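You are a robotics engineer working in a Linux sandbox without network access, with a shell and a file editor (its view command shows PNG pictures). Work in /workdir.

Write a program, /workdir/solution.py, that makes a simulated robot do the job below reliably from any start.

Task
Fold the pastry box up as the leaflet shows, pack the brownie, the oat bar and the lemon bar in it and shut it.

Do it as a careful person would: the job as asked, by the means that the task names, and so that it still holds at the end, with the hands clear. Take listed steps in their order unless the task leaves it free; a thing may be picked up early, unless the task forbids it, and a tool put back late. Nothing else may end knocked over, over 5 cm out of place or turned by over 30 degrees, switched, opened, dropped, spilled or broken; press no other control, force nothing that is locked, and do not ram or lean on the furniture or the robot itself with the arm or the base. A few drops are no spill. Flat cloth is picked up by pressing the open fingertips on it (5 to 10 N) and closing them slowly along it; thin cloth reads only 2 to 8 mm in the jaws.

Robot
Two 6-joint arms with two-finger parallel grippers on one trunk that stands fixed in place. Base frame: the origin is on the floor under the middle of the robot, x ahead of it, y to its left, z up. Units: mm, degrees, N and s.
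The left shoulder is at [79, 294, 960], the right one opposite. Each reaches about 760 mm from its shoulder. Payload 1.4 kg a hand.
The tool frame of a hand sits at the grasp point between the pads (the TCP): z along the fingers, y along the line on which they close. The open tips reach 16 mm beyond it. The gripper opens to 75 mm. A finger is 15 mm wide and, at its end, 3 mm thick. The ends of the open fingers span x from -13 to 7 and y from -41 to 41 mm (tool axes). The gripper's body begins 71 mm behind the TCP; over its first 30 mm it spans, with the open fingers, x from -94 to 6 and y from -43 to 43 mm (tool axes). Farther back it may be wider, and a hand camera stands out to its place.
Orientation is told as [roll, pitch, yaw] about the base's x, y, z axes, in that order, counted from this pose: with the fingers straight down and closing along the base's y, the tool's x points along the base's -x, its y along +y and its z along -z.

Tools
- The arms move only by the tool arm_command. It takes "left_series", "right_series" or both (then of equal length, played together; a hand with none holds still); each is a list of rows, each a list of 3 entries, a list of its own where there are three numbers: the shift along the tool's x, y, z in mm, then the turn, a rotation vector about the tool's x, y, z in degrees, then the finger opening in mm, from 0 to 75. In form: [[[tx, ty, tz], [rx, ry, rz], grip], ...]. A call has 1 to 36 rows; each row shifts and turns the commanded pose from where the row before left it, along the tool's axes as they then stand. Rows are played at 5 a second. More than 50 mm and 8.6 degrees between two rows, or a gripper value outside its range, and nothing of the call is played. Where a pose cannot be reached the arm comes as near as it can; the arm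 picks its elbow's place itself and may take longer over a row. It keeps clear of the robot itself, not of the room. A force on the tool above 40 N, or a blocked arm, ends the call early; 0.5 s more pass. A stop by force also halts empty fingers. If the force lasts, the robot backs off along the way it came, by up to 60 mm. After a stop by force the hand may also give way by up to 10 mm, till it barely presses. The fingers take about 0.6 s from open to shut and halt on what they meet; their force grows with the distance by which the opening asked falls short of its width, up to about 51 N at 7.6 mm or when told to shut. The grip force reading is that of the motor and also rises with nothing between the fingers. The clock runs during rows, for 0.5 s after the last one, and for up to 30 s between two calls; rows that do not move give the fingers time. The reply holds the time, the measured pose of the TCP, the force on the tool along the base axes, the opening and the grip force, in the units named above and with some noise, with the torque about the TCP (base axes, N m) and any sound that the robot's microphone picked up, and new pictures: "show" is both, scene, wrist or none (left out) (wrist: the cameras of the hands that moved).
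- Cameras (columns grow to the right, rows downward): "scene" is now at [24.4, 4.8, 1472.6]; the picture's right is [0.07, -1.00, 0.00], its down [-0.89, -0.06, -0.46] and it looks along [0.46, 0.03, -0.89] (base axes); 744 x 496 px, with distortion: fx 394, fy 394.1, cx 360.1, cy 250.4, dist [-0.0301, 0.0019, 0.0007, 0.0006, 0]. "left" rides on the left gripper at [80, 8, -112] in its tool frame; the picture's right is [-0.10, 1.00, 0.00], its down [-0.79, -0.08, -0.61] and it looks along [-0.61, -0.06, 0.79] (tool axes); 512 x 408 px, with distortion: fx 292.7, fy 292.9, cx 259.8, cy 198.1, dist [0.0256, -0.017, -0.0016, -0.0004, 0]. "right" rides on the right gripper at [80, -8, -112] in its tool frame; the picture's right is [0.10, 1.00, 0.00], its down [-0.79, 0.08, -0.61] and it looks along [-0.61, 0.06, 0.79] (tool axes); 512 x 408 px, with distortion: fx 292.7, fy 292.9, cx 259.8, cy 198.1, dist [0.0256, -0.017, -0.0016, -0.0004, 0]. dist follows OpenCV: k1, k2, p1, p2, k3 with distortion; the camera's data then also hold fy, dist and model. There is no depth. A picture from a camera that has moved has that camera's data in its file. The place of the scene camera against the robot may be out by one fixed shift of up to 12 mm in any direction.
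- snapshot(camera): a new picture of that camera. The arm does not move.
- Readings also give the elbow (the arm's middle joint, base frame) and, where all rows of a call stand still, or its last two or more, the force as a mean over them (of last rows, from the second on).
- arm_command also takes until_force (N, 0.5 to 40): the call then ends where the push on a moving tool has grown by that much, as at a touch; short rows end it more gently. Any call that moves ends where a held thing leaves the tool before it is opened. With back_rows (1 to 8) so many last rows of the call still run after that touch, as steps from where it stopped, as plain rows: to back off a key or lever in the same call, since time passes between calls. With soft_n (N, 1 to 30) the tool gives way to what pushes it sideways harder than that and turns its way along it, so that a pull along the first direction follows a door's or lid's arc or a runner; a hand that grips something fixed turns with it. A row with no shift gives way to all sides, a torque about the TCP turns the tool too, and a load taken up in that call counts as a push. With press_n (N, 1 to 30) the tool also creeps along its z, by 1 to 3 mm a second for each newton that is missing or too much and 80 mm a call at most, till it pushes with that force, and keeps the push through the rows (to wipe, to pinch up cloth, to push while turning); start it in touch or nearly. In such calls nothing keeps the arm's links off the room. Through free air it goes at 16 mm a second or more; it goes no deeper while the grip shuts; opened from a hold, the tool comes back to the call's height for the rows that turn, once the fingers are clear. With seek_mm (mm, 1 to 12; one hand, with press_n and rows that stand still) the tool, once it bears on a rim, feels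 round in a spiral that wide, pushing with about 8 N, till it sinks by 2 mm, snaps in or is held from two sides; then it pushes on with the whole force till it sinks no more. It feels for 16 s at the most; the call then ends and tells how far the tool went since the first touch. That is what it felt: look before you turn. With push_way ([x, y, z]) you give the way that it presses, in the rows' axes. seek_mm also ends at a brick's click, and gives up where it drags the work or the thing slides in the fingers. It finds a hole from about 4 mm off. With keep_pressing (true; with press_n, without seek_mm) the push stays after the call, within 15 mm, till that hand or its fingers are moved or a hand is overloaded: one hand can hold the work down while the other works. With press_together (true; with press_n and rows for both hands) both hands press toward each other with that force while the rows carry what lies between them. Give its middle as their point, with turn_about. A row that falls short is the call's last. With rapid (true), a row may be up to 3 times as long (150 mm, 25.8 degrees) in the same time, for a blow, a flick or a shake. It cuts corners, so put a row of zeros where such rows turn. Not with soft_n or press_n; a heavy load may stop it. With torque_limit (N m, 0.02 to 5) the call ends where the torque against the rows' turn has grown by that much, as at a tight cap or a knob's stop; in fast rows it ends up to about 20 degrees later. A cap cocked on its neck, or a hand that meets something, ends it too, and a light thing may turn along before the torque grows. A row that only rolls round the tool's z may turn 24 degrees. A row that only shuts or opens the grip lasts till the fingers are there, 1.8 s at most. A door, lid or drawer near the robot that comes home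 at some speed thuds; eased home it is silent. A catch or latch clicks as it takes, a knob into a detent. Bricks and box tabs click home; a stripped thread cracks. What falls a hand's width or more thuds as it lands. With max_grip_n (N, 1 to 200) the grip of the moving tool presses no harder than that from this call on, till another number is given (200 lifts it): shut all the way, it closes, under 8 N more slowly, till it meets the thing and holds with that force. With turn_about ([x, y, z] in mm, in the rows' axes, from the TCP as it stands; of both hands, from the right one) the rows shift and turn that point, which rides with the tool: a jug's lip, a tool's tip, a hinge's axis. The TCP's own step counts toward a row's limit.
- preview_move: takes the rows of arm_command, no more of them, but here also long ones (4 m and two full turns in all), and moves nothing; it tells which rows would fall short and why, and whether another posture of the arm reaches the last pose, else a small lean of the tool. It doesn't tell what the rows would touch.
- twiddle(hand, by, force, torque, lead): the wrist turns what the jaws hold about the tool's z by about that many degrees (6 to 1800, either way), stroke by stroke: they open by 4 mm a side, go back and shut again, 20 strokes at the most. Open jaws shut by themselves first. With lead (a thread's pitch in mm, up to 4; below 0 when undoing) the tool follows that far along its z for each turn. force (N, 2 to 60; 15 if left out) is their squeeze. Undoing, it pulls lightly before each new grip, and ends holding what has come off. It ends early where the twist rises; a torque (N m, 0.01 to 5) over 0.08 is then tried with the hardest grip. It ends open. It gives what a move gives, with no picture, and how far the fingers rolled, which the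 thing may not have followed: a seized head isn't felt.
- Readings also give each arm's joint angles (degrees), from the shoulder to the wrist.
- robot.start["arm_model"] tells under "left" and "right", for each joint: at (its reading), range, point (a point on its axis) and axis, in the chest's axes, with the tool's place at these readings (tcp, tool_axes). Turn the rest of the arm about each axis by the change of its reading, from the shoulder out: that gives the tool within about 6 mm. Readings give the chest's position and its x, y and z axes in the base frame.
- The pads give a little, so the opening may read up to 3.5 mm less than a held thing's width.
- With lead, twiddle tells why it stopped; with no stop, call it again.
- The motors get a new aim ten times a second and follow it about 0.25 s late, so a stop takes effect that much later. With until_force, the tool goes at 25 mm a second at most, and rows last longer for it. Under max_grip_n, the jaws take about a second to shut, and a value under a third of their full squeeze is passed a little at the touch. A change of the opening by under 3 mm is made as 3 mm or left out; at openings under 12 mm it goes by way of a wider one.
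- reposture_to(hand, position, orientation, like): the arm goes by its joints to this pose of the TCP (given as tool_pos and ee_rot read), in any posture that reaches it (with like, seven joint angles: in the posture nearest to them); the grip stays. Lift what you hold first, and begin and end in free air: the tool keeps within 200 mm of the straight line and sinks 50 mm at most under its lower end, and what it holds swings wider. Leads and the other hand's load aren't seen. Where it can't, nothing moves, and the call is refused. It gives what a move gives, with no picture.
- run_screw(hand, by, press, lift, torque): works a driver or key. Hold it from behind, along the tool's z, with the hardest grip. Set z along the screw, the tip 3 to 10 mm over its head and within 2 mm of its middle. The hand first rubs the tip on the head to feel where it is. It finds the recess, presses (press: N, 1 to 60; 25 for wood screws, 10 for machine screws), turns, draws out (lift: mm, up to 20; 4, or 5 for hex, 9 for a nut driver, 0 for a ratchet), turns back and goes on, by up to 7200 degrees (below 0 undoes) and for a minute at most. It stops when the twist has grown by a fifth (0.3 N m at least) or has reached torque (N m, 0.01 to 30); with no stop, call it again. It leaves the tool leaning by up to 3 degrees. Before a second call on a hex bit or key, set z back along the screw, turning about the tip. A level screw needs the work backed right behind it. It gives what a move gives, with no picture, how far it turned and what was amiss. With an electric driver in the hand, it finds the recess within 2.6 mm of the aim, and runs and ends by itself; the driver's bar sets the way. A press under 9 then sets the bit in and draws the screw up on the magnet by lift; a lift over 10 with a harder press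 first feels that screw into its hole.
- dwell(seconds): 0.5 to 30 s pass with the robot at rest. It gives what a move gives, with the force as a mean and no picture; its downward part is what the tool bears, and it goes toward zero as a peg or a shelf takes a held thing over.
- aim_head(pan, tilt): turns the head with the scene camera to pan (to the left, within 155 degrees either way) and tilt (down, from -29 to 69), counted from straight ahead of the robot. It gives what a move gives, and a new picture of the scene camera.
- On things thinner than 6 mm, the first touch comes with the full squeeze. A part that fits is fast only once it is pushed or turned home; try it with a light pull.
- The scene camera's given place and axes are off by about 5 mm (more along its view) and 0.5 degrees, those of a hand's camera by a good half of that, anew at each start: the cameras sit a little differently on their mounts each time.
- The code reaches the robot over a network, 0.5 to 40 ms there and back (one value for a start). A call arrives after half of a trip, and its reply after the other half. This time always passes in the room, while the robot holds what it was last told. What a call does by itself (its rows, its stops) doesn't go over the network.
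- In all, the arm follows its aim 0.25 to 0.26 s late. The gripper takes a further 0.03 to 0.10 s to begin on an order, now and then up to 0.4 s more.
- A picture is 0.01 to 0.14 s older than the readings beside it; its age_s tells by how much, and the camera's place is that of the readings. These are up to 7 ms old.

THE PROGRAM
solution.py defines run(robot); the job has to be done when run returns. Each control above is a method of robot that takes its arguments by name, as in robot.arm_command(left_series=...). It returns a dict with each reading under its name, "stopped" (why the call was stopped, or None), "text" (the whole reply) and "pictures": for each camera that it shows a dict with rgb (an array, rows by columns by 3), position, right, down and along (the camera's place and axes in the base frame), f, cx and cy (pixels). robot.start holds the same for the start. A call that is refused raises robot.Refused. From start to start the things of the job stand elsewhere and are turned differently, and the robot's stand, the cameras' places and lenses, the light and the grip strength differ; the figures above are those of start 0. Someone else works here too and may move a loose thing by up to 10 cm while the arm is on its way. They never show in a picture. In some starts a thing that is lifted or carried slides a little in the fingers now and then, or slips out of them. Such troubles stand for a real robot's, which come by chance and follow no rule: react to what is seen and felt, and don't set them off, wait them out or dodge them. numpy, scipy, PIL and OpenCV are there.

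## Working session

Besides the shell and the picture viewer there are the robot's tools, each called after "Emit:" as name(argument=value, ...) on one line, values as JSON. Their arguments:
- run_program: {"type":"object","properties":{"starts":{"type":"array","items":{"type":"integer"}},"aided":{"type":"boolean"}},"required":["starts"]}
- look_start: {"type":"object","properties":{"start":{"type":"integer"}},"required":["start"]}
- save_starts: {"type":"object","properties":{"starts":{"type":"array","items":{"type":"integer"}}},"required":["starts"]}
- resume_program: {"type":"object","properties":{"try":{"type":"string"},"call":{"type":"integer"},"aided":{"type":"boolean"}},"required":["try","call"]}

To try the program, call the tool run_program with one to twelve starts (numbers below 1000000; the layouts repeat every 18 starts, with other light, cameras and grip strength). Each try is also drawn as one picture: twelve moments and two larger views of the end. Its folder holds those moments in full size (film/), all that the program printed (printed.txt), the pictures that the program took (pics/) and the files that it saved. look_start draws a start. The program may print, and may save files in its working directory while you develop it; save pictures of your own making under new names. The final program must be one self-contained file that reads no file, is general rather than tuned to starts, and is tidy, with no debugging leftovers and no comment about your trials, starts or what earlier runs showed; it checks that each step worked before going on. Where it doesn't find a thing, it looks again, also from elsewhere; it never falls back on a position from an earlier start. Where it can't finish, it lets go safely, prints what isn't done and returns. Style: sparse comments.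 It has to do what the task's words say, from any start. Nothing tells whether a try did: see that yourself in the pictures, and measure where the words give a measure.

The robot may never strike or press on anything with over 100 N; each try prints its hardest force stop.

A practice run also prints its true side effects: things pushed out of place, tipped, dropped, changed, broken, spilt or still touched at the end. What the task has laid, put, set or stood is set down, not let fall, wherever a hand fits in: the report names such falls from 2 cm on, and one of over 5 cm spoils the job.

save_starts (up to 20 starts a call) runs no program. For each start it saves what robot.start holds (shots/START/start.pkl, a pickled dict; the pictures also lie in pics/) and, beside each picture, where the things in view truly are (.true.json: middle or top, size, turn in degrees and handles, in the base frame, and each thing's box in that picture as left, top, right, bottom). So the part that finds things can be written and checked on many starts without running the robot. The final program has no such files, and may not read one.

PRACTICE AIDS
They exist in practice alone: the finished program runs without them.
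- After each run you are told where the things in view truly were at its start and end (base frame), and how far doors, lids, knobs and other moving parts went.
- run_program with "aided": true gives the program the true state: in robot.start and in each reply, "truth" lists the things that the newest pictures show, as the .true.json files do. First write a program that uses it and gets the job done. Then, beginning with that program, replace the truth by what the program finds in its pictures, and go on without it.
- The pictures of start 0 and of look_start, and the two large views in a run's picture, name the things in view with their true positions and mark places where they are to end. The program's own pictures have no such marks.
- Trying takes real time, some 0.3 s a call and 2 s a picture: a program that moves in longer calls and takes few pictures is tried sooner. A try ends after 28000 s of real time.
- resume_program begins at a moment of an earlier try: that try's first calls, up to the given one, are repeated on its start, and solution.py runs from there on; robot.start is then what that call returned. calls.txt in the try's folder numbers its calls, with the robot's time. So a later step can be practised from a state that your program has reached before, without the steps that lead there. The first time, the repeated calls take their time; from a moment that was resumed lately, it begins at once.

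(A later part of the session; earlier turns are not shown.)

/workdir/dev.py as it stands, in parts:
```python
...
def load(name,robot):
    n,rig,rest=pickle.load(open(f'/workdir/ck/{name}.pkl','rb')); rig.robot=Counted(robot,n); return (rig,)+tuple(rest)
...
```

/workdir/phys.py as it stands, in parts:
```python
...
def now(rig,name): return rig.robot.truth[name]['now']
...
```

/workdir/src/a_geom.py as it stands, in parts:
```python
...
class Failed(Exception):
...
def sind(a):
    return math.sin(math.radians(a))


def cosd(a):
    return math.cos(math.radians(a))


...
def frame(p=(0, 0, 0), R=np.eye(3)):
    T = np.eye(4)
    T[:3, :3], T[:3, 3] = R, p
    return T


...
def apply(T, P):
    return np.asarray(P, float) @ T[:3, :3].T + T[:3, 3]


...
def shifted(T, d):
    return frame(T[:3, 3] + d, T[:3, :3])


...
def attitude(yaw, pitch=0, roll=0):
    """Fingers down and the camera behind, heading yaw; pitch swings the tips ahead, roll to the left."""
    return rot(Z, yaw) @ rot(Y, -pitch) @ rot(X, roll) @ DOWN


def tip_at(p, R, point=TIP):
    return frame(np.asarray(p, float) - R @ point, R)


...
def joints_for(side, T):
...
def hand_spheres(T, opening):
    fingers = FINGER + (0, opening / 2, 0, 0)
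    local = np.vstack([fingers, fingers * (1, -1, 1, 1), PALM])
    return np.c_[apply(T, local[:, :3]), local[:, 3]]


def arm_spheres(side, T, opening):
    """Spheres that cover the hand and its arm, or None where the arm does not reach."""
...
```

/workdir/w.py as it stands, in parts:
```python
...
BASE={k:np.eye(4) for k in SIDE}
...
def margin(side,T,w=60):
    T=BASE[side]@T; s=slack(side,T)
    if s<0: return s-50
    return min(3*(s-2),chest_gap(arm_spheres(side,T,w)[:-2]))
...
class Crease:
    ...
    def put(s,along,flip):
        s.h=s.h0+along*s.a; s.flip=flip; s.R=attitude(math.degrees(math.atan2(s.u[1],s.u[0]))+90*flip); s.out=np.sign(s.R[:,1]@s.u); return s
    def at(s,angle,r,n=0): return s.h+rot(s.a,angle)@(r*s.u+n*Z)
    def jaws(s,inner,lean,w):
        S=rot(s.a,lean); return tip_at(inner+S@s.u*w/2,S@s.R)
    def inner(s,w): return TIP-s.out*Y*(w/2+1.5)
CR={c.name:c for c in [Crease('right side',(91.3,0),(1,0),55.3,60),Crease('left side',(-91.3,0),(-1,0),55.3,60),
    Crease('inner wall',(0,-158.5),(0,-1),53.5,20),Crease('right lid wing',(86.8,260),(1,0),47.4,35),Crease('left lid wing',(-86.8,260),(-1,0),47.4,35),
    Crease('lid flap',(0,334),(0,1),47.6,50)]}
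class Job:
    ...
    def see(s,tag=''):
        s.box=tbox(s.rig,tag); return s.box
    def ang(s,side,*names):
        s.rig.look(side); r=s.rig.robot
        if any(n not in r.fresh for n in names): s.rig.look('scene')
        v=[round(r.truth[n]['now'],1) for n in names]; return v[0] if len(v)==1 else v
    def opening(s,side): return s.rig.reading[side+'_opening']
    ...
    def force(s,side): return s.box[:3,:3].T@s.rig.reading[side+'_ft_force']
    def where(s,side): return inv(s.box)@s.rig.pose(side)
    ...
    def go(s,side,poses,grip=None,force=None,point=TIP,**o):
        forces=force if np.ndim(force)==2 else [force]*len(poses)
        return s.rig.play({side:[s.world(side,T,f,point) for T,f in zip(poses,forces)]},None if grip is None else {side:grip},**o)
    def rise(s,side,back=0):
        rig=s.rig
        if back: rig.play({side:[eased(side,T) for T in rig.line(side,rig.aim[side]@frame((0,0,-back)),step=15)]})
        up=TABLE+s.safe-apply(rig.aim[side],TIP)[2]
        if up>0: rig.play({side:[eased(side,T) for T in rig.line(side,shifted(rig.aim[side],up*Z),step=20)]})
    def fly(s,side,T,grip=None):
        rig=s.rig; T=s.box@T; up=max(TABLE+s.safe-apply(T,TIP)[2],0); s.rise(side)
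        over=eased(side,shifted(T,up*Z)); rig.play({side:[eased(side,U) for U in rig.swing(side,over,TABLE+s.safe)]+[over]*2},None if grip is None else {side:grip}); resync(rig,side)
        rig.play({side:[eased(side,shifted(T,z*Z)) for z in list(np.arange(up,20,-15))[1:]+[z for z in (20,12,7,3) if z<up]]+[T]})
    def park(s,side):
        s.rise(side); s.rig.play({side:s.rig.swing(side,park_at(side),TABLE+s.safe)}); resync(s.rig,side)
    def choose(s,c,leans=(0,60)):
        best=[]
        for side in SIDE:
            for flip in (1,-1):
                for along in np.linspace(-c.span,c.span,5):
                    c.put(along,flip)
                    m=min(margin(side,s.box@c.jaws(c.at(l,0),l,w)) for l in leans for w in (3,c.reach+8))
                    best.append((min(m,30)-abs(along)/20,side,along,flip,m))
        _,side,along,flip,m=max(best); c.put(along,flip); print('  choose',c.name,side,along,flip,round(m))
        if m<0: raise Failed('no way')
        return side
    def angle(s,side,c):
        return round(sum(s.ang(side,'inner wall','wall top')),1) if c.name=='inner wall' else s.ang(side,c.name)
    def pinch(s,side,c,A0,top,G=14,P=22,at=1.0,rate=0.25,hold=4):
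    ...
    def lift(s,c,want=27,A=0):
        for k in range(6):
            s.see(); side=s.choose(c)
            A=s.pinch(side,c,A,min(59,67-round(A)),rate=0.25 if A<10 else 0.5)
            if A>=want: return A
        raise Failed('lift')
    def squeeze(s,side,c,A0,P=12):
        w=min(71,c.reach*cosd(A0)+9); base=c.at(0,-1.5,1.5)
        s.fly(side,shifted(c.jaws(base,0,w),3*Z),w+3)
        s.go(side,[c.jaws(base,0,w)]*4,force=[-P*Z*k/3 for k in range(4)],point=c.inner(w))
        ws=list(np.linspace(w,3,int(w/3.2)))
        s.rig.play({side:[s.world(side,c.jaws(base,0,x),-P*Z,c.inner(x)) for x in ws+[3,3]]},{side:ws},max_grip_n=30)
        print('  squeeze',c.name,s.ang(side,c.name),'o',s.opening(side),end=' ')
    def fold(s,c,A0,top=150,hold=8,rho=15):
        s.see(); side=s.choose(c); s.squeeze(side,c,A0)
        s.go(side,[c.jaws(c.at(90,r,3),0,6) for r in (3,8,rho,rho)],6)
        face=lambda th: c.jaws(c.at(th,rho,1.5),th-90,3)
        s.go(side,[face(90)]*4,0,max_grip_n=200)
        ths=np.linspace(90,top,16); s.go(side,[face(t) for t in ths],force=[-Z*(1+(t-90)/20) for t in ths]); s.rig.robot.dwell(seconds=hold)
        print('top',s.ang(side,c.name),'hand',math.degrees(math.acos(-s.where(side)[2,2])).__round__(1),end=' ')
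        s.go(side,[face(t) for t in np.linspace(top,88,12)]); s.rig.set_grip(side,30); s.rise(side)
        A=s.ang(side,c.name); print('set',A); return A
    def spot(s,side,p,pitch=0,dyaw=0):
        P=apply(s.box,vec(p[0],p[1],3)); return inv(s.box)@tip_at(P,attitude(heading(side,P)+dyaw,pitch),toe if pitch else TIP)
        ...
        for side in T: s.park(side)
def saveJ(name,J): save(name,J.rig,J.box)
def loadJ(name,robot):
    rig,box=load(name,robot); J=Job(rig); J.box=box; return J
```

Emit:
resume_program(try="042_start15", call=101, aided=true)

```text
start 15: the program crashed; ended at 317 s after 63 calls; force stops 0; side effects: none; picture: runs/044_start15/film.png
truly, at the start (base frame, mm): pastry box middle [379.0, -87.0, 741.0], turned 9.0 degrees; brownie middle [605.0, -350.0, 752.0], turned 143.0 degrees; pastry box inside top [378.0, -85.0, 743.0], turned 9.0 degrees; oat bar middle [507.0, -350.0, 751.0], turned 73.0 degrees; lemon bar middle [574.0, -503.0, 750.0], turned -17.0 degrees; pastry box left back ear middle [242.0, 17.0, 741.0], turned to 0.0 degrees (shut 90.0, open 0.0); pastry box back wall middle [360.0, 36.0, 741.0], turned to -0.0 degrees (shut 90.0, open 0.0); pastry box left side middle [261.0, -104.0, 741.0], turned to -0.0 degrees (shut 90.0, open 0.0); pastry box left lid wing middle [234.0, 141.0, 741.0], turned to 0.0 degrees (shut 90.0, open 0.0); pastry box lid middle [342.0, 154.0, 741.0], turned to 0.0 degrees (shut 90.0, open 0.0); pastry box right back ear middle [478.0, 53.0, 741.0], turned to 0.0 degrees (shut 90.0, open 0.0); pastry box inner wall middle [406.0, -270.0, 741.0], turned to -0.0 degrees (shut 90.0, open 0.0); pastry box left front ear middle [279.0, -226.0, 741.0], turned to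 -0.0 degrees (shut 90.0, open 0.0); pastry box right side middle [496.0, -69.0, 741.0], turned to 0.0 degrees (shut 90.0, open 0.0); pastry box wall top middle [402.0, -240.0, 741.0], turned to -0.0 degrees (shut 90.0, open 0.0); pastry box front wall middle [397.0, -209.0, 741.0], turned to -0.0 degrees (shut 90.0, open 0.0)
truly, at the end (base frame, mm): pastry box middle [399.0, -53.0, 742.0], turned 7.0 degrees; brownie middle [605.0, -350.0, 752.0], turned 143.0 degrees; pastry box inside top [399.0, -51.0, 743.0], turned 7.0 degrees; oat bar middle [507.0, -350.0, 751.0], turned 73.0 degrees; lemon bar middle [574.0, -503.0, 750.0], turned -17.0 degrees; pastry box lid flap middle [358.0, 303.0, 742.0], turned to 0.0 degrees (shut 90.0, open 0.0); pastry box left front ear middle [295.0, -188.0, 742.0], turned to 0.2 degrees (shut 90.0, open 0.0); pastry box left lid wing middle [263.0, 180.0, 742.0], turned to 1.1 degrees (shut 90.0, open 0.0); pastry box inner wall middle [420.0, -232.0, 757.0], turned to 35.2 degrees (shut 90.0, open 0.0); pastry box lid middle [371.0, 189.0, 741.0], turned to 0.0 degrees (shut 90.0, open 0.0); pastry box wall top middle [417.0, -207.0, 742.0], turned to 0.2 degrees (shut 90.0, open 0.0); pastry box front wall middle [413.0, -176.0, 742.0], turned to -0.1 degrees (shut 90.0, open 0.0); pastry box left side middle [281.0, -66.0, 742.0], turned to 1.3 degrees (shut 90.0, open 0.0); pastry box right lid wing middle [479.0, 205.0, 742.0], turned to 0.0 degrees (shut 90.0, open 0.0); pastry box left back ear middle [267.0, 55.0, 743.0], turned to 1.0 degrees (shut 90.0, open 0.0); pastry box back wall middle [385.0, 71.0, 742.0], turned to -0.0 degrees (shut 90.0, open 0.0)
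truly, parts that move: pastry box left back ear turns from 90 (shut) to 0 (open) degrees: 0 at the start, 0 to 1 on the way, 1 at the end; pastry box back wall turns from 90 (shut) to 0 (open) degrees: -0 at the start, -0.1 to 1.1 on the way, -0 at the end; pastry box left side turns from 90 (shut) to 0 (open) degrees: -0 at the start, -0 to 1.9 on the way, 1.3 at the end; pastry box left lid wing turns from 90 (shut) to 0 (open) degrees: 0 at the start, 0 to 1.1 on the way, 1.1 at the end; pastry box lid turns from 90 (shut) to 0 (open) degrees: 0 at the start, 0 to 0 on the way, 0 at the end; pastry box right back ear turns from 90 (shut) to 0 (open) degrees: 0 at the start, -22.4 to 0 on the way, -9.6 at the end; pastry box inner wall turns from 90 (shut) to 0 (open) degrees: -0 at the start, -0 to 35.8 on the way, 35.2 at the end; pastry box left front ear turns from 90 (shut) to 0 (open) degrees: -0 at the start, -0 to 0.2 on the way, 0.2 at the end
[102] : (409 -56 742 y9 t0) IW=36
  choose right side right 30.0 -1 36
  pinch right side err [-0.9  0.8  0.1] from 0.0 w 54.3 o 52.9 g 12 F [ 4.3 -1.8 23.9] 7:52.7/12 15:52.5/10 23:51.9/14   [112] stopped stopped in row 16 (right hand): the held thing left the tool; the commanded pose is now the measured one
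27:49.0/0 set 6.7
[118] : (398 -55 742 y7 t0) Rs=7 IW=36
  choose right side right 30.0 -1 30
   RESYNC right [-2.4 -5.1  6.4] [ 1.6 -1.6 -0.1]
  pinch right side err [ 0.4 -0.5  1.2] from 6.7 w 53.9 o 53.4 g 14 F [ 4.1 -0.3 22.8] 7:52.9/12 15:52.5/10 23:52.2/9 31:51.2/12 39:51.2/11 47:50.8/10 55:50.8/8 top 66.8 [ 2.   0.5 16.8]   [141] stopped stopped in row 3 (right hand): the held thing left the tool; the commanded pose is now the measured one
set 35.8
[146] : (400 -55 742 y7 t0) Rs=36 IW=36
  choose right side right 30.0 -1 30
  squeeze right side 86.8 o 3.2 top 144.3 hand 60.0 set 85.5
[163] : (399 -53 742 y7 t0) Ls=1 RFe=-10 LBe=1 IW=35 Lw=1
CHECKPOINT right call 163
[164] : (399 -53 742 y7 t0) Ls=1 RFe=-10 LBe=1 IW=35 Lw=1
  choose left side right -60.0 1 -68
Traceback (most recent call last):
  File "solution.py", line 6, in run
    c=CR[name]; A=J.lift(c)
                  ~~~~~~^^^
  File "/workdir/w.py", line 142, in lift
    s.see(); side=s.choose(c)
                  ~~~~~~~~^^^
  File "/workdir/w.py", line 119, in choose
    if m<0: raise Failed('no way')
            ^^^^^^^^^^^^^^^^^^^^^^
core.Failed: no way
```

```bash
cd /workdir
cat > t.py <<'E'
from w import *
n,rig,(box,)=pickle.load(open('ck/right.pkl','rb')); J=Job(rig)
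c=CR['left side']
for side in SIDE:
  for flip in (1,-1):
    for along in (-60,60):
      c.put(along,flip); out=[]
      for lean,g in ((0,0),(30,0),(45,0),(60,0),(60,20),(60,-20),(60,35),(60,-35)):
        T=box@c.jaws(c.at(90+lean,15),lean,3)@frame(TIP)@frame(R=rot(Y,g))@frame(-TIP); out.append(round(margin(side,T,3)))
      print(side,flip,along,out,joints_for(side,box@c.jaws(c.at(150,15),60,3)))
E
python3 t.py
```

```text
left 1 -60 [-60, -149, -149, -149, -149, -149, -149, -149] None
left 1 60 [80, 26, -149, -149, -149, -70, -149, 38] None
left -1 -60 [-86, -72, -149, -149, -62, -149, -78, -149] None
left -1 60 [-78, -62, -53, -75, 8, -149, -52, -149] None
right 1 -60 [15, 38, -5, -74, -61, -149, -53, -149] [ 19.4  90.1  32.2 117.1  79.2  96.3]
right 1 60 [-62, -5, -60, -149, -64, -149, 1, -149] None
right -1 -60 [85, 45, -56, -149, -149, -75, -149, -65] None
right -1 60 [70, 5, -149, -149, -149, -149, -149, -71] None
```

```bash
cd /workdir; python3 - <<'E'
s=open('w.py').read()
s=s.replace('''    def jaws(s,inner,lean,w):
        S=rot(s.a,lean); return tip_at(inner+S@s.u*w/2,S@s.R)''','''    def jaws(s,inner,lean,w,skew=0):
        S=rot(s.a,lean); return tip_at(inner+S@s.u*w/2,S@s.R@rot(Y,skew))''')
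a=s.index("    def choose(s"); b=s.index("    def angle(s")
s=s[:a]+'''    def choose(s,c,fold):
        best=[]
        for side in SIDE:
            for flip in (1,-1):
                for along in np.linspace(-c.span,c.span,5):
                    c.put(along,flip); w=c.reach+8
                    m0=min(margin(side,s.box@c.jaws(c.at(0,0),0,x),x) for x in (3,w))
                    if m0<0: continue
                    if fold:
                        for g in (0,-12,12,-24,24,-36,36):
                            m=min([m0]+[margin(side,s.box@c.jaws(c.at(90+l,15),l,3,g),3) for l in (0,30,62)])
                            best.append((min(m,25)-abs(along)/20-abs(g)/4,side,along,flip,g,m))
                    else:
                        lean=max([0]+[l for l in (23,31,39,47,55,59) if min(margin(side,s.box@c.jaws(c.at(0,0),k,w-8)) for k in (l/2,l))>8])
                        best.append((min(m0,25)-abs(along)/20+lean,side,along,flip,lean,m0))
        _,side,along,flip,g,m=max(best); c.put(along,flip); print('  choose',c.name,side,along,flip,g,round(m))
        if m<0: raise Failed('no way')
        return side,g
'''+s[b:]
s=s.replace("s.see(); side=s.choose(c)\n            A=s.pinch(side,c,A,min(59,67-round(A))","s.see(); side,lean=s.choose(c,False)\n            A=s.pinch(side,c,A,min(lean,67-round(A))")
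s=s.replace("s.see(); side=s.choose(c); s.squeeze(side,c,A0)","s.see(); side,g=s.choose(c,True); s.squeeze(side,c,A0)")
s=s.replace('''(3,8,rho,rho)],6)
        face=lambda th: c.jaws(c.at(th,rho,1.5),th-90,3)''','''(3,8,rho)]+[c.jaws(c.at(90,rho,3),0,6,g*k/6) for k in range(7)],6)
        face=lambda th: c.jaws(c.at(th,rho,1.5),th-90,3,g)''')
s=s.replace("def fold(s,c,A0,top=150","def fold(s,c,A0,top=152")
s=s.replace("def saveJ(",'''
    # ---- two hands
    def holder(s,side,others,spots):
        best=None
        for p in spots:
            for pitch,dy in ((0,0),(0,50),(0,-50),(15,0),(30,0),(42,0)):
                T=s.spot(side,p,pitch,dy); W=s.box@T; m=margin(side,W,0)
                if m<5: continue
                S=arm_spheres(side,BASE[side]@W,0); S[:,:3]=apply(inv(BASE[side]),S[:,:3])
                g=min(gap(S,o) for o in others); wall=gap(hand_spheres(T,0),s.walls)
                score=min(g-35,m,3*wall,20)-np.hypot(*p)/25-pitch/20
                if best is None or score>best[0]: best=score,T,(p,pitch,dy,round(g),round(m),round(wall))
        return best
    def press(s,side,T,N=22):
        s.fly(side,shifted(T,3*Z),0); s.go(side,[T]*7,force=[-N*Z*min(1,k/5) for k in range(7)],point=toe); s.held=T
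        print('  press',side,s.force(side),end=' ')
    def unpress(s,side):
        s.go(side,[s.held,shifted(s.held,3*Z)]); s.park(side)
    def spheres(s,side,T,w):
        S=arm_spheres(side,BASE[side]@s.box@T,w); S[:,:3]=apply(inv(BASE[side]),S[:,:3]); return S
    def pair(s,variants,spots):
        found=[]
        for key,side,path,ws,cost in variants:
            pick=np.linspace(0,len(path)-1,5).astype(int)
            m=min(margin(side,s.box@path[i],ws[i]) for i in pick)
            if m>3: found.append((min(m,20)-cost,key,side,[s.spheres(side,path[i],ws[i]) for i in pick[::2]]))
        found.sort(key=lambda f:-f[0]); best=None
        for side in SIDE:
            for score,key,_,S in [f for f in found if f[2]==side][:4]:
                h=s.holder(OTHER[side],S,spots)
                if h and (best is None or score+2*h[0]>best[0]): best=score+2*h[0],key,side,h
        print('  pair',best[1],best[2],round(best[0]),best[3][2]); return best[1],best[2],best[3][1]
    def ear_path(s,sx,sy,lean_out,flip,pitch,roll,top=150):
        e1,e2=-sx*X,sy*Y; o=vec(sx*(91.3+lean_out),sy*93.5,40)
        R=attitude(90*flip,pitch); R=rot(Y,roll)@R; k=np.sign(R[:,1]@e1)
        corners=[]
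        for (x0,x1) in ((-4,-28),(7,7)):
            for (y0,y1) in ((0,0),(3,6)):
                a,b=R@(vec(x0,k*y0,16)-TIP),R@(vec(x1,k*y1,-4)-TIP); corners+=[a,a+(b-a)*(14.8-a[2])/(b[2]-a[2])]
        corners=np.array(corners); path=[];ws=[];fs=[]
        for al in np.r_[np.arange(-25,100,7.0),np.linspace(100,top,9)]:
            d=e2*cosd(al)+e1*sind(al); m=-e1*cosd(al)+e2*sind(al)
            touch=corners[np.argsort(corners@m)[:2]].mean(0); c=o+d*(40-touch@d)+m*(1.5-(corners@m).min())
            w=48 if al<100 else ((c-o)@e1+1.5)/abs(R[:,1]@e1)
            path.append(tip_at(c-k*R[:,1]*w/2,R)); ws.append(w); fs.append(-m*np.clip(al/35,0,3)*(1 if al<100 else abs(m*e2)))
        return path,ws,fs
    def ear(s,sx,sy,top=150):
        lr='right' if sx>0 else 'left'; name=lr+(' back ear' if sy>0 else ' front ear'); s.see()
        out=48*cosd(now(s.rig,lr+' side'))
        variants=[((flip,pitch,roll),side,*s.ear_path(sx,sy,out,flip,pitch,roll)[:2],abs(pitch)/4+abs(roll)/2) for side in SIDE for flip in (1,-1) for pitch in (0,15,30,-15) for roll in (0,10,-10)]
        spots=[(x,y) for x in (-50,0,50) for y in (-125,-70,-20,30,80,125,180,240)]
        key,side,H=s.pair(variants,spots); s.press(OTHER[side],H)
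        path,ws,fs=s.ear_path(sx,sy,out,*key,top)
        s.fly(side,path[0],ws[0]); n=18
        s.go(side,path[:n],ws[:n],force=np.array(fs[:n]),max_grip_n=200); print(name,s.ang(side,name,lr+' side'),'err',(s.where(side)-path[n-1])[:3,3],end=' ')
        s.go(side,path[n:],ws[n:],force=np.array(fs[n:])); s.rig.robot.dwell(seconds=8); print('top',s.ang(side,name,lr+' side'),'err',(s.where(side)-path[-1])[:3,3],'o',s.opening(side),round(ws[-1],1),end=' ')
        s.go(side,path[:13:-1],ws[:13:-1]); s.rise(side); print('set',s.ang(side,name,lr+' side'))
        s.park(side); s.unpress(OTHER[side])
    walls=np.array([(x,y,z,2) for x in (-92,92) for y in range(-150,151,15) for z in (25,55)]+[(x,-205,32,2) for x in range(-85,86,17)]+[(x,y,55,2) for x in (-75,-60,-45,-33,33,45,60,75) for y in (-94,94)],float)
def saveJ(''')
open('w.py','w').write(s)
E
cat > solution.py <<'E'
import sys; sys.path.insert(0,'/workdir')
from w import *
def run(robot):
    J=loadJ('right',robot)
    c=CR['left side']; J.fold(c,J.lift(c))
    for s in SIDE: J.park(s)
    J.see(); saveJ('sides',J)
    for sx,sy in ((1,-1),(-1,-1),(1,1),(-1,1)): J.ear(sx,sy)
    J.see(); saveJ('ears',J)
E
```

```text
(no output)
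```

Emit:
resume_program(try="044_start15", call=163, aided=true)

```text
start 15: the program crashed; ended at 481 s after 90 calls; force stops 0; side effects: none; picture: runs/045_start15/film.png
truly, at the start (base frame, mm): pastry box middle [379.0, -87.0, 741.0], turned 9.0 degrees; brownie middle [605.0, -350.0, 752.0], turned 143.0 degrees; pastry box inside top [378.0, -85.0, 743.0], turned 9.0 degrees; oat bar middle [507.0, -350.0, 751.0], turned 73.0 degrees; lemon bar middle [574.0, -503.0, 750.0], turned -17.0 degrees; pastry box left back ear middle [242.0, 17.0, 741.0], turned to 0.0 degrees (shut 90.0, open 0.0); pastry box back wall middle [360.0, 36.0, 741.0], turned to -0.0 degrees (shut 90.0, open 0.0); pastry box left side middle [261.0, -104.0, 741.0], turned to -0.0 degrees (shut 90.0, open 0.0); pastry box left lid wing middle [234.0, 141.0, 741.0], turned to 0.0 degrees (shut 90.0, open 0.0); pastry box lid middle [342.0, 154.0, 741.0], turned to 0.0 degrees (shut 90.0, open 0.0); pastry box right back ear middle [478.0, 53.0, 741.0], turned to 0.0 degrees (shut 90.0, open 0.0); pastry box inner wall middle [406.0, -270.0, 741.0], turned to -0.0 degrees (shut 90.0, open 0.0); pastry box left front ear middle [279.0, -226.0, 741.0], turned to -0.0 degrees (shut 90.0, open 0.0); pastry box right side middle [496.0, -69.0, 741.0], turned to 0.0 degrees (shut 90.0, open 0.0); pastry box wall top middle [402.0, -240.0, 741.0], turned to -0.0 degrees (shut 90.0, open 0.0); pastry box front wall middle [397.0, -209.0, 741.0], turned to -0.0 degrees (shut 90.0, open 0.0)
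truly, at the end (base frame, mm): pastry box middle [397.0, -54.0, 742.0], turned 7.0 degrees; pastry box inside top [397.0, -53.0, 743.0], turned 7.0 degrees; lemon bar middle [574.0, -503.0, 750.0], turned -17.0 degrees; pastry box left side middle [284.0, -68.0, 757.0], turned to 35.0 degrees (shut 90.0, open 0.0); pastry box left back ear middle [270.0, 54.0, 758.0], turned to 0.9 degrees (shut 90.0, open 0.0); pastry box left front ear middle [299.0, -190.0, 757.0], turned to 0.2 degrees (shut 90.0, open 0.0); pastry box back wall middle [383.0, 69.0, 741.0], turned to -0.0 degrees (shut 90.0, open 0.0); pastry box front wall middle [412.0, -178.0, 742.0], turned to 0.0 degrees (shut 90.0, open 0.0); pastry box right side middle [491.0, -43.0, 769.0], turned to 85.2 degrees (shut 90.0, open 0.0); pastry box wall top middle [416.0, -208.0, 742.0], turned to 0.2 degrees (shut 90.0, open 0.0); pastry box inner wall middle [419.0, -234.0, 757.0], turned to 35.2 degrees (shut 90.0, open 0.0); pastry box right back ear middle [481.0, 79.0, 769.0], turned to -9.6 degrees (shut 90.0, open 0.0); pastry box right front ear middle [510.0, -164.0, 768.0], turned to -9.6 degrees (shut 90.0, open 0.0); pastry box left lid wing middle [260.0, 178.0, 742.0], turned to 1.0 degrees (shut 90.0, open 0.0); pastry box lid flap middle [355.0, 301.0, 742.0], turned to 0.0 degrees (shut 90.0, open 0.0); pastry box lid middle [369.0, 187.0, 741.0], turned to 0.0 degrees (shut 90.0, open 0.0)
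truly, parts that move: pastry box left back ear turns from 90 (shut) to 0 (open) degrees: 0 at the start, 0 to 1 on the way, 0.9 at the end; pastry box back wall turns from 90 (shut) to 0 (open) degrees: -0 at the start, -0.1 to 1.1 on the way, -0 at the end; pastry box left side turns from 90 (shut) to 0 (open) degrees: -0 at the start, -0 to 63.6 on the way, 35 at the end; pastry box left lid wing turns from 90 (shut) to 0 (open) degrees: 0 at the start, 0 to 1.1 on the way, 1 at the end; pastry box lid turns from 90 (shut) to 0 (open) degrees: 0 at the start, 0 to 0 on the way, 0 at the end; pastry box right back ear turns from 90 (shut) to 0 (open) degrees: 0 at the start, -22.4 to 0 on the way, -9.6 at the end; pastry box inner wall turns from 90 (shut) to 0 (open) degrees: -0 at the start, -0 to 35.8 on the way, 35.2 at the end; pastry box left front ear turns from 90 (shut) to 0 (open) degrees: -0 at the start, -0 to 0.2 on the way, 0.2 at the end
IW=35 Lw=1
  choose left side right 0.0 -1 39 32
  pinch left side err [-1.3  1.7  0.7] from 0.0 w 54.3 o 55.1 g 14 F [-4.9  3.3 22.3] 7:52.0/12 11:49.6/0 set 0.0
[190] : (397 -53 742 y7 t0) Rs=85 RFe=-10 LBe=1 RBe=-10 IW=35 Lw=1
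  choose left side right 0.0 -1 39 31
  pinch left side err [-2.2  2.7  1. ] from 0.0 w 54.3 o 53.0 g 12 F [-4.5  1.1 26.2] 7:51.3/15 15:51.3/14 23:51.0/12 31:50.8/12 35:47.8/0 set 10.1
[208] : (397 -54 742 y7 t0) Ls=10 Rs=85 RFe=-10 LBe=1 RBe=-10 IW=35 Lw=1
  choose left side right 0.0 -1 39 31
  pinch left side err [ 0.3  3.4 -0.7] from 10.1 w 53.4 o 56.4 g 10 F [-7.8  1.9 25.2] 7:53.4/10 15:52.5/14 23:52.2/12 31:51.7/9 39:51.0/14 top 46.5 [ 0.4  0.5 21.3] set 24.5
[230] : (399 -54 742 y7 t0) Ls=24 Rs=85 RFe=-10 LBe=1 RBe=-10 IW=35 Lw=1
  choose left side right 0.0 -1 39 33
   RESYNC right [-3.5  2.1  1.4] [ 0.   0.2 -0.1]
  pinch left side err [-0.1  0.5  0.6] from 24.5 w 49.3 o 48.6 g 10 F [-4.8  2.2 24.4] 7:48.1/14 15:47.8/12 23:47.4/10 31:46.8/15 39:46.4/12 top 63.6 [ 0.4  1.1 21.1]   [248] stopped stopped in row 2 (right hand): the held thing left the tool; the commanded pose is now the measured one
set 35.0
[253] : (397 -54 742 y7 t0) Ls=35 Rs=85 RFe=-10 LBe=1 RBe=-10 IW=35 Lw=1
  choose left side left 0.0 1 -36 40
   GAP -63
Traceback (most recent call last):
  File "solution.py", line 5, in run
    c=CR['left side']; J.fold(c,J.lift(c))
                       ~~~~~~^^^^^^^^^^^^^
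  File "/workdir/w.py", line 161, in fold
    s.see(); side,g=s.choose(c,True); s.squeeze(side,c,A0)
                                      ~~~~~~~~~^^^^^^^^^^^
  File "/workdir/w.py", line 155, in squeeze
    s.fly(side,shifted(c.jaws(base,0,w),3*Z),w+3)
    ~~~~~^^^^^^^^^^^^^^^^^^^^^^^^^^^^^^^^^^^^^^^^
  File "/workdir/w.py", line 106, in fly
    over=eased(side,shifted(T,up*Z)); rig.play({side:[eased(side,U) for U in rig.swing(side,over,TABLE+s.safe)]+[over]*2},None if grip is None else {side:grip}); resync(rig,side)
                                      ~~~~~~~~^^^^^^^^^^^^^^^^^^^^^^^^^^^^^^^^^^^^^^^^^^^^^^^^^^^^^^^^^^^^^^^^^^^^^^^^^^^^^^^^^^^^^^^^^^^^^^^^^^^^^^^^^^^^^^^^^^
  File "/workdir/w.py", line 37, in play
    if worst<-3: raise Failed('arms collide')
                 ^^^^^^^^^^^^^^^^^^^^^^^^^^^^
core.Failed: arms collide
```

```bash
cd /workdir && ls && wc -l src/*.py *.py
```

```text
__pycache__
ana1.py
ana2.py
ana3.py
ba.pkl
ba.py
blank.py
build.py
cam.py
ck
core.py
dev.py
fitarm.py
handview.py
kin.py
kin2.py
lib0.py
mont.py
ops.py
ortho_all.py
phys.py
pics
runs
shots
solution.py
src
start0
t.py
v
w.py
   236 src/a_geom.py
   174 src/b_blank.py
   248 src/c_rig.py
    26 ana1.py
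    48 ana2.py
     6 ana3.py
    71 ba.py
    49 blank.py
     3 build.py
    25 cam.py
   662 core.py
   143 dev.py
    24 fitarm.py
    16 handview.py
    32 kin.py
    50 kin2.py
    13 lib0.py
    13 mont.py
    46 ops.py
    22 ortho_all.py
    57 phys.py
     9 solution.py
    10 t.py
   243 w.py
  2226 total
```

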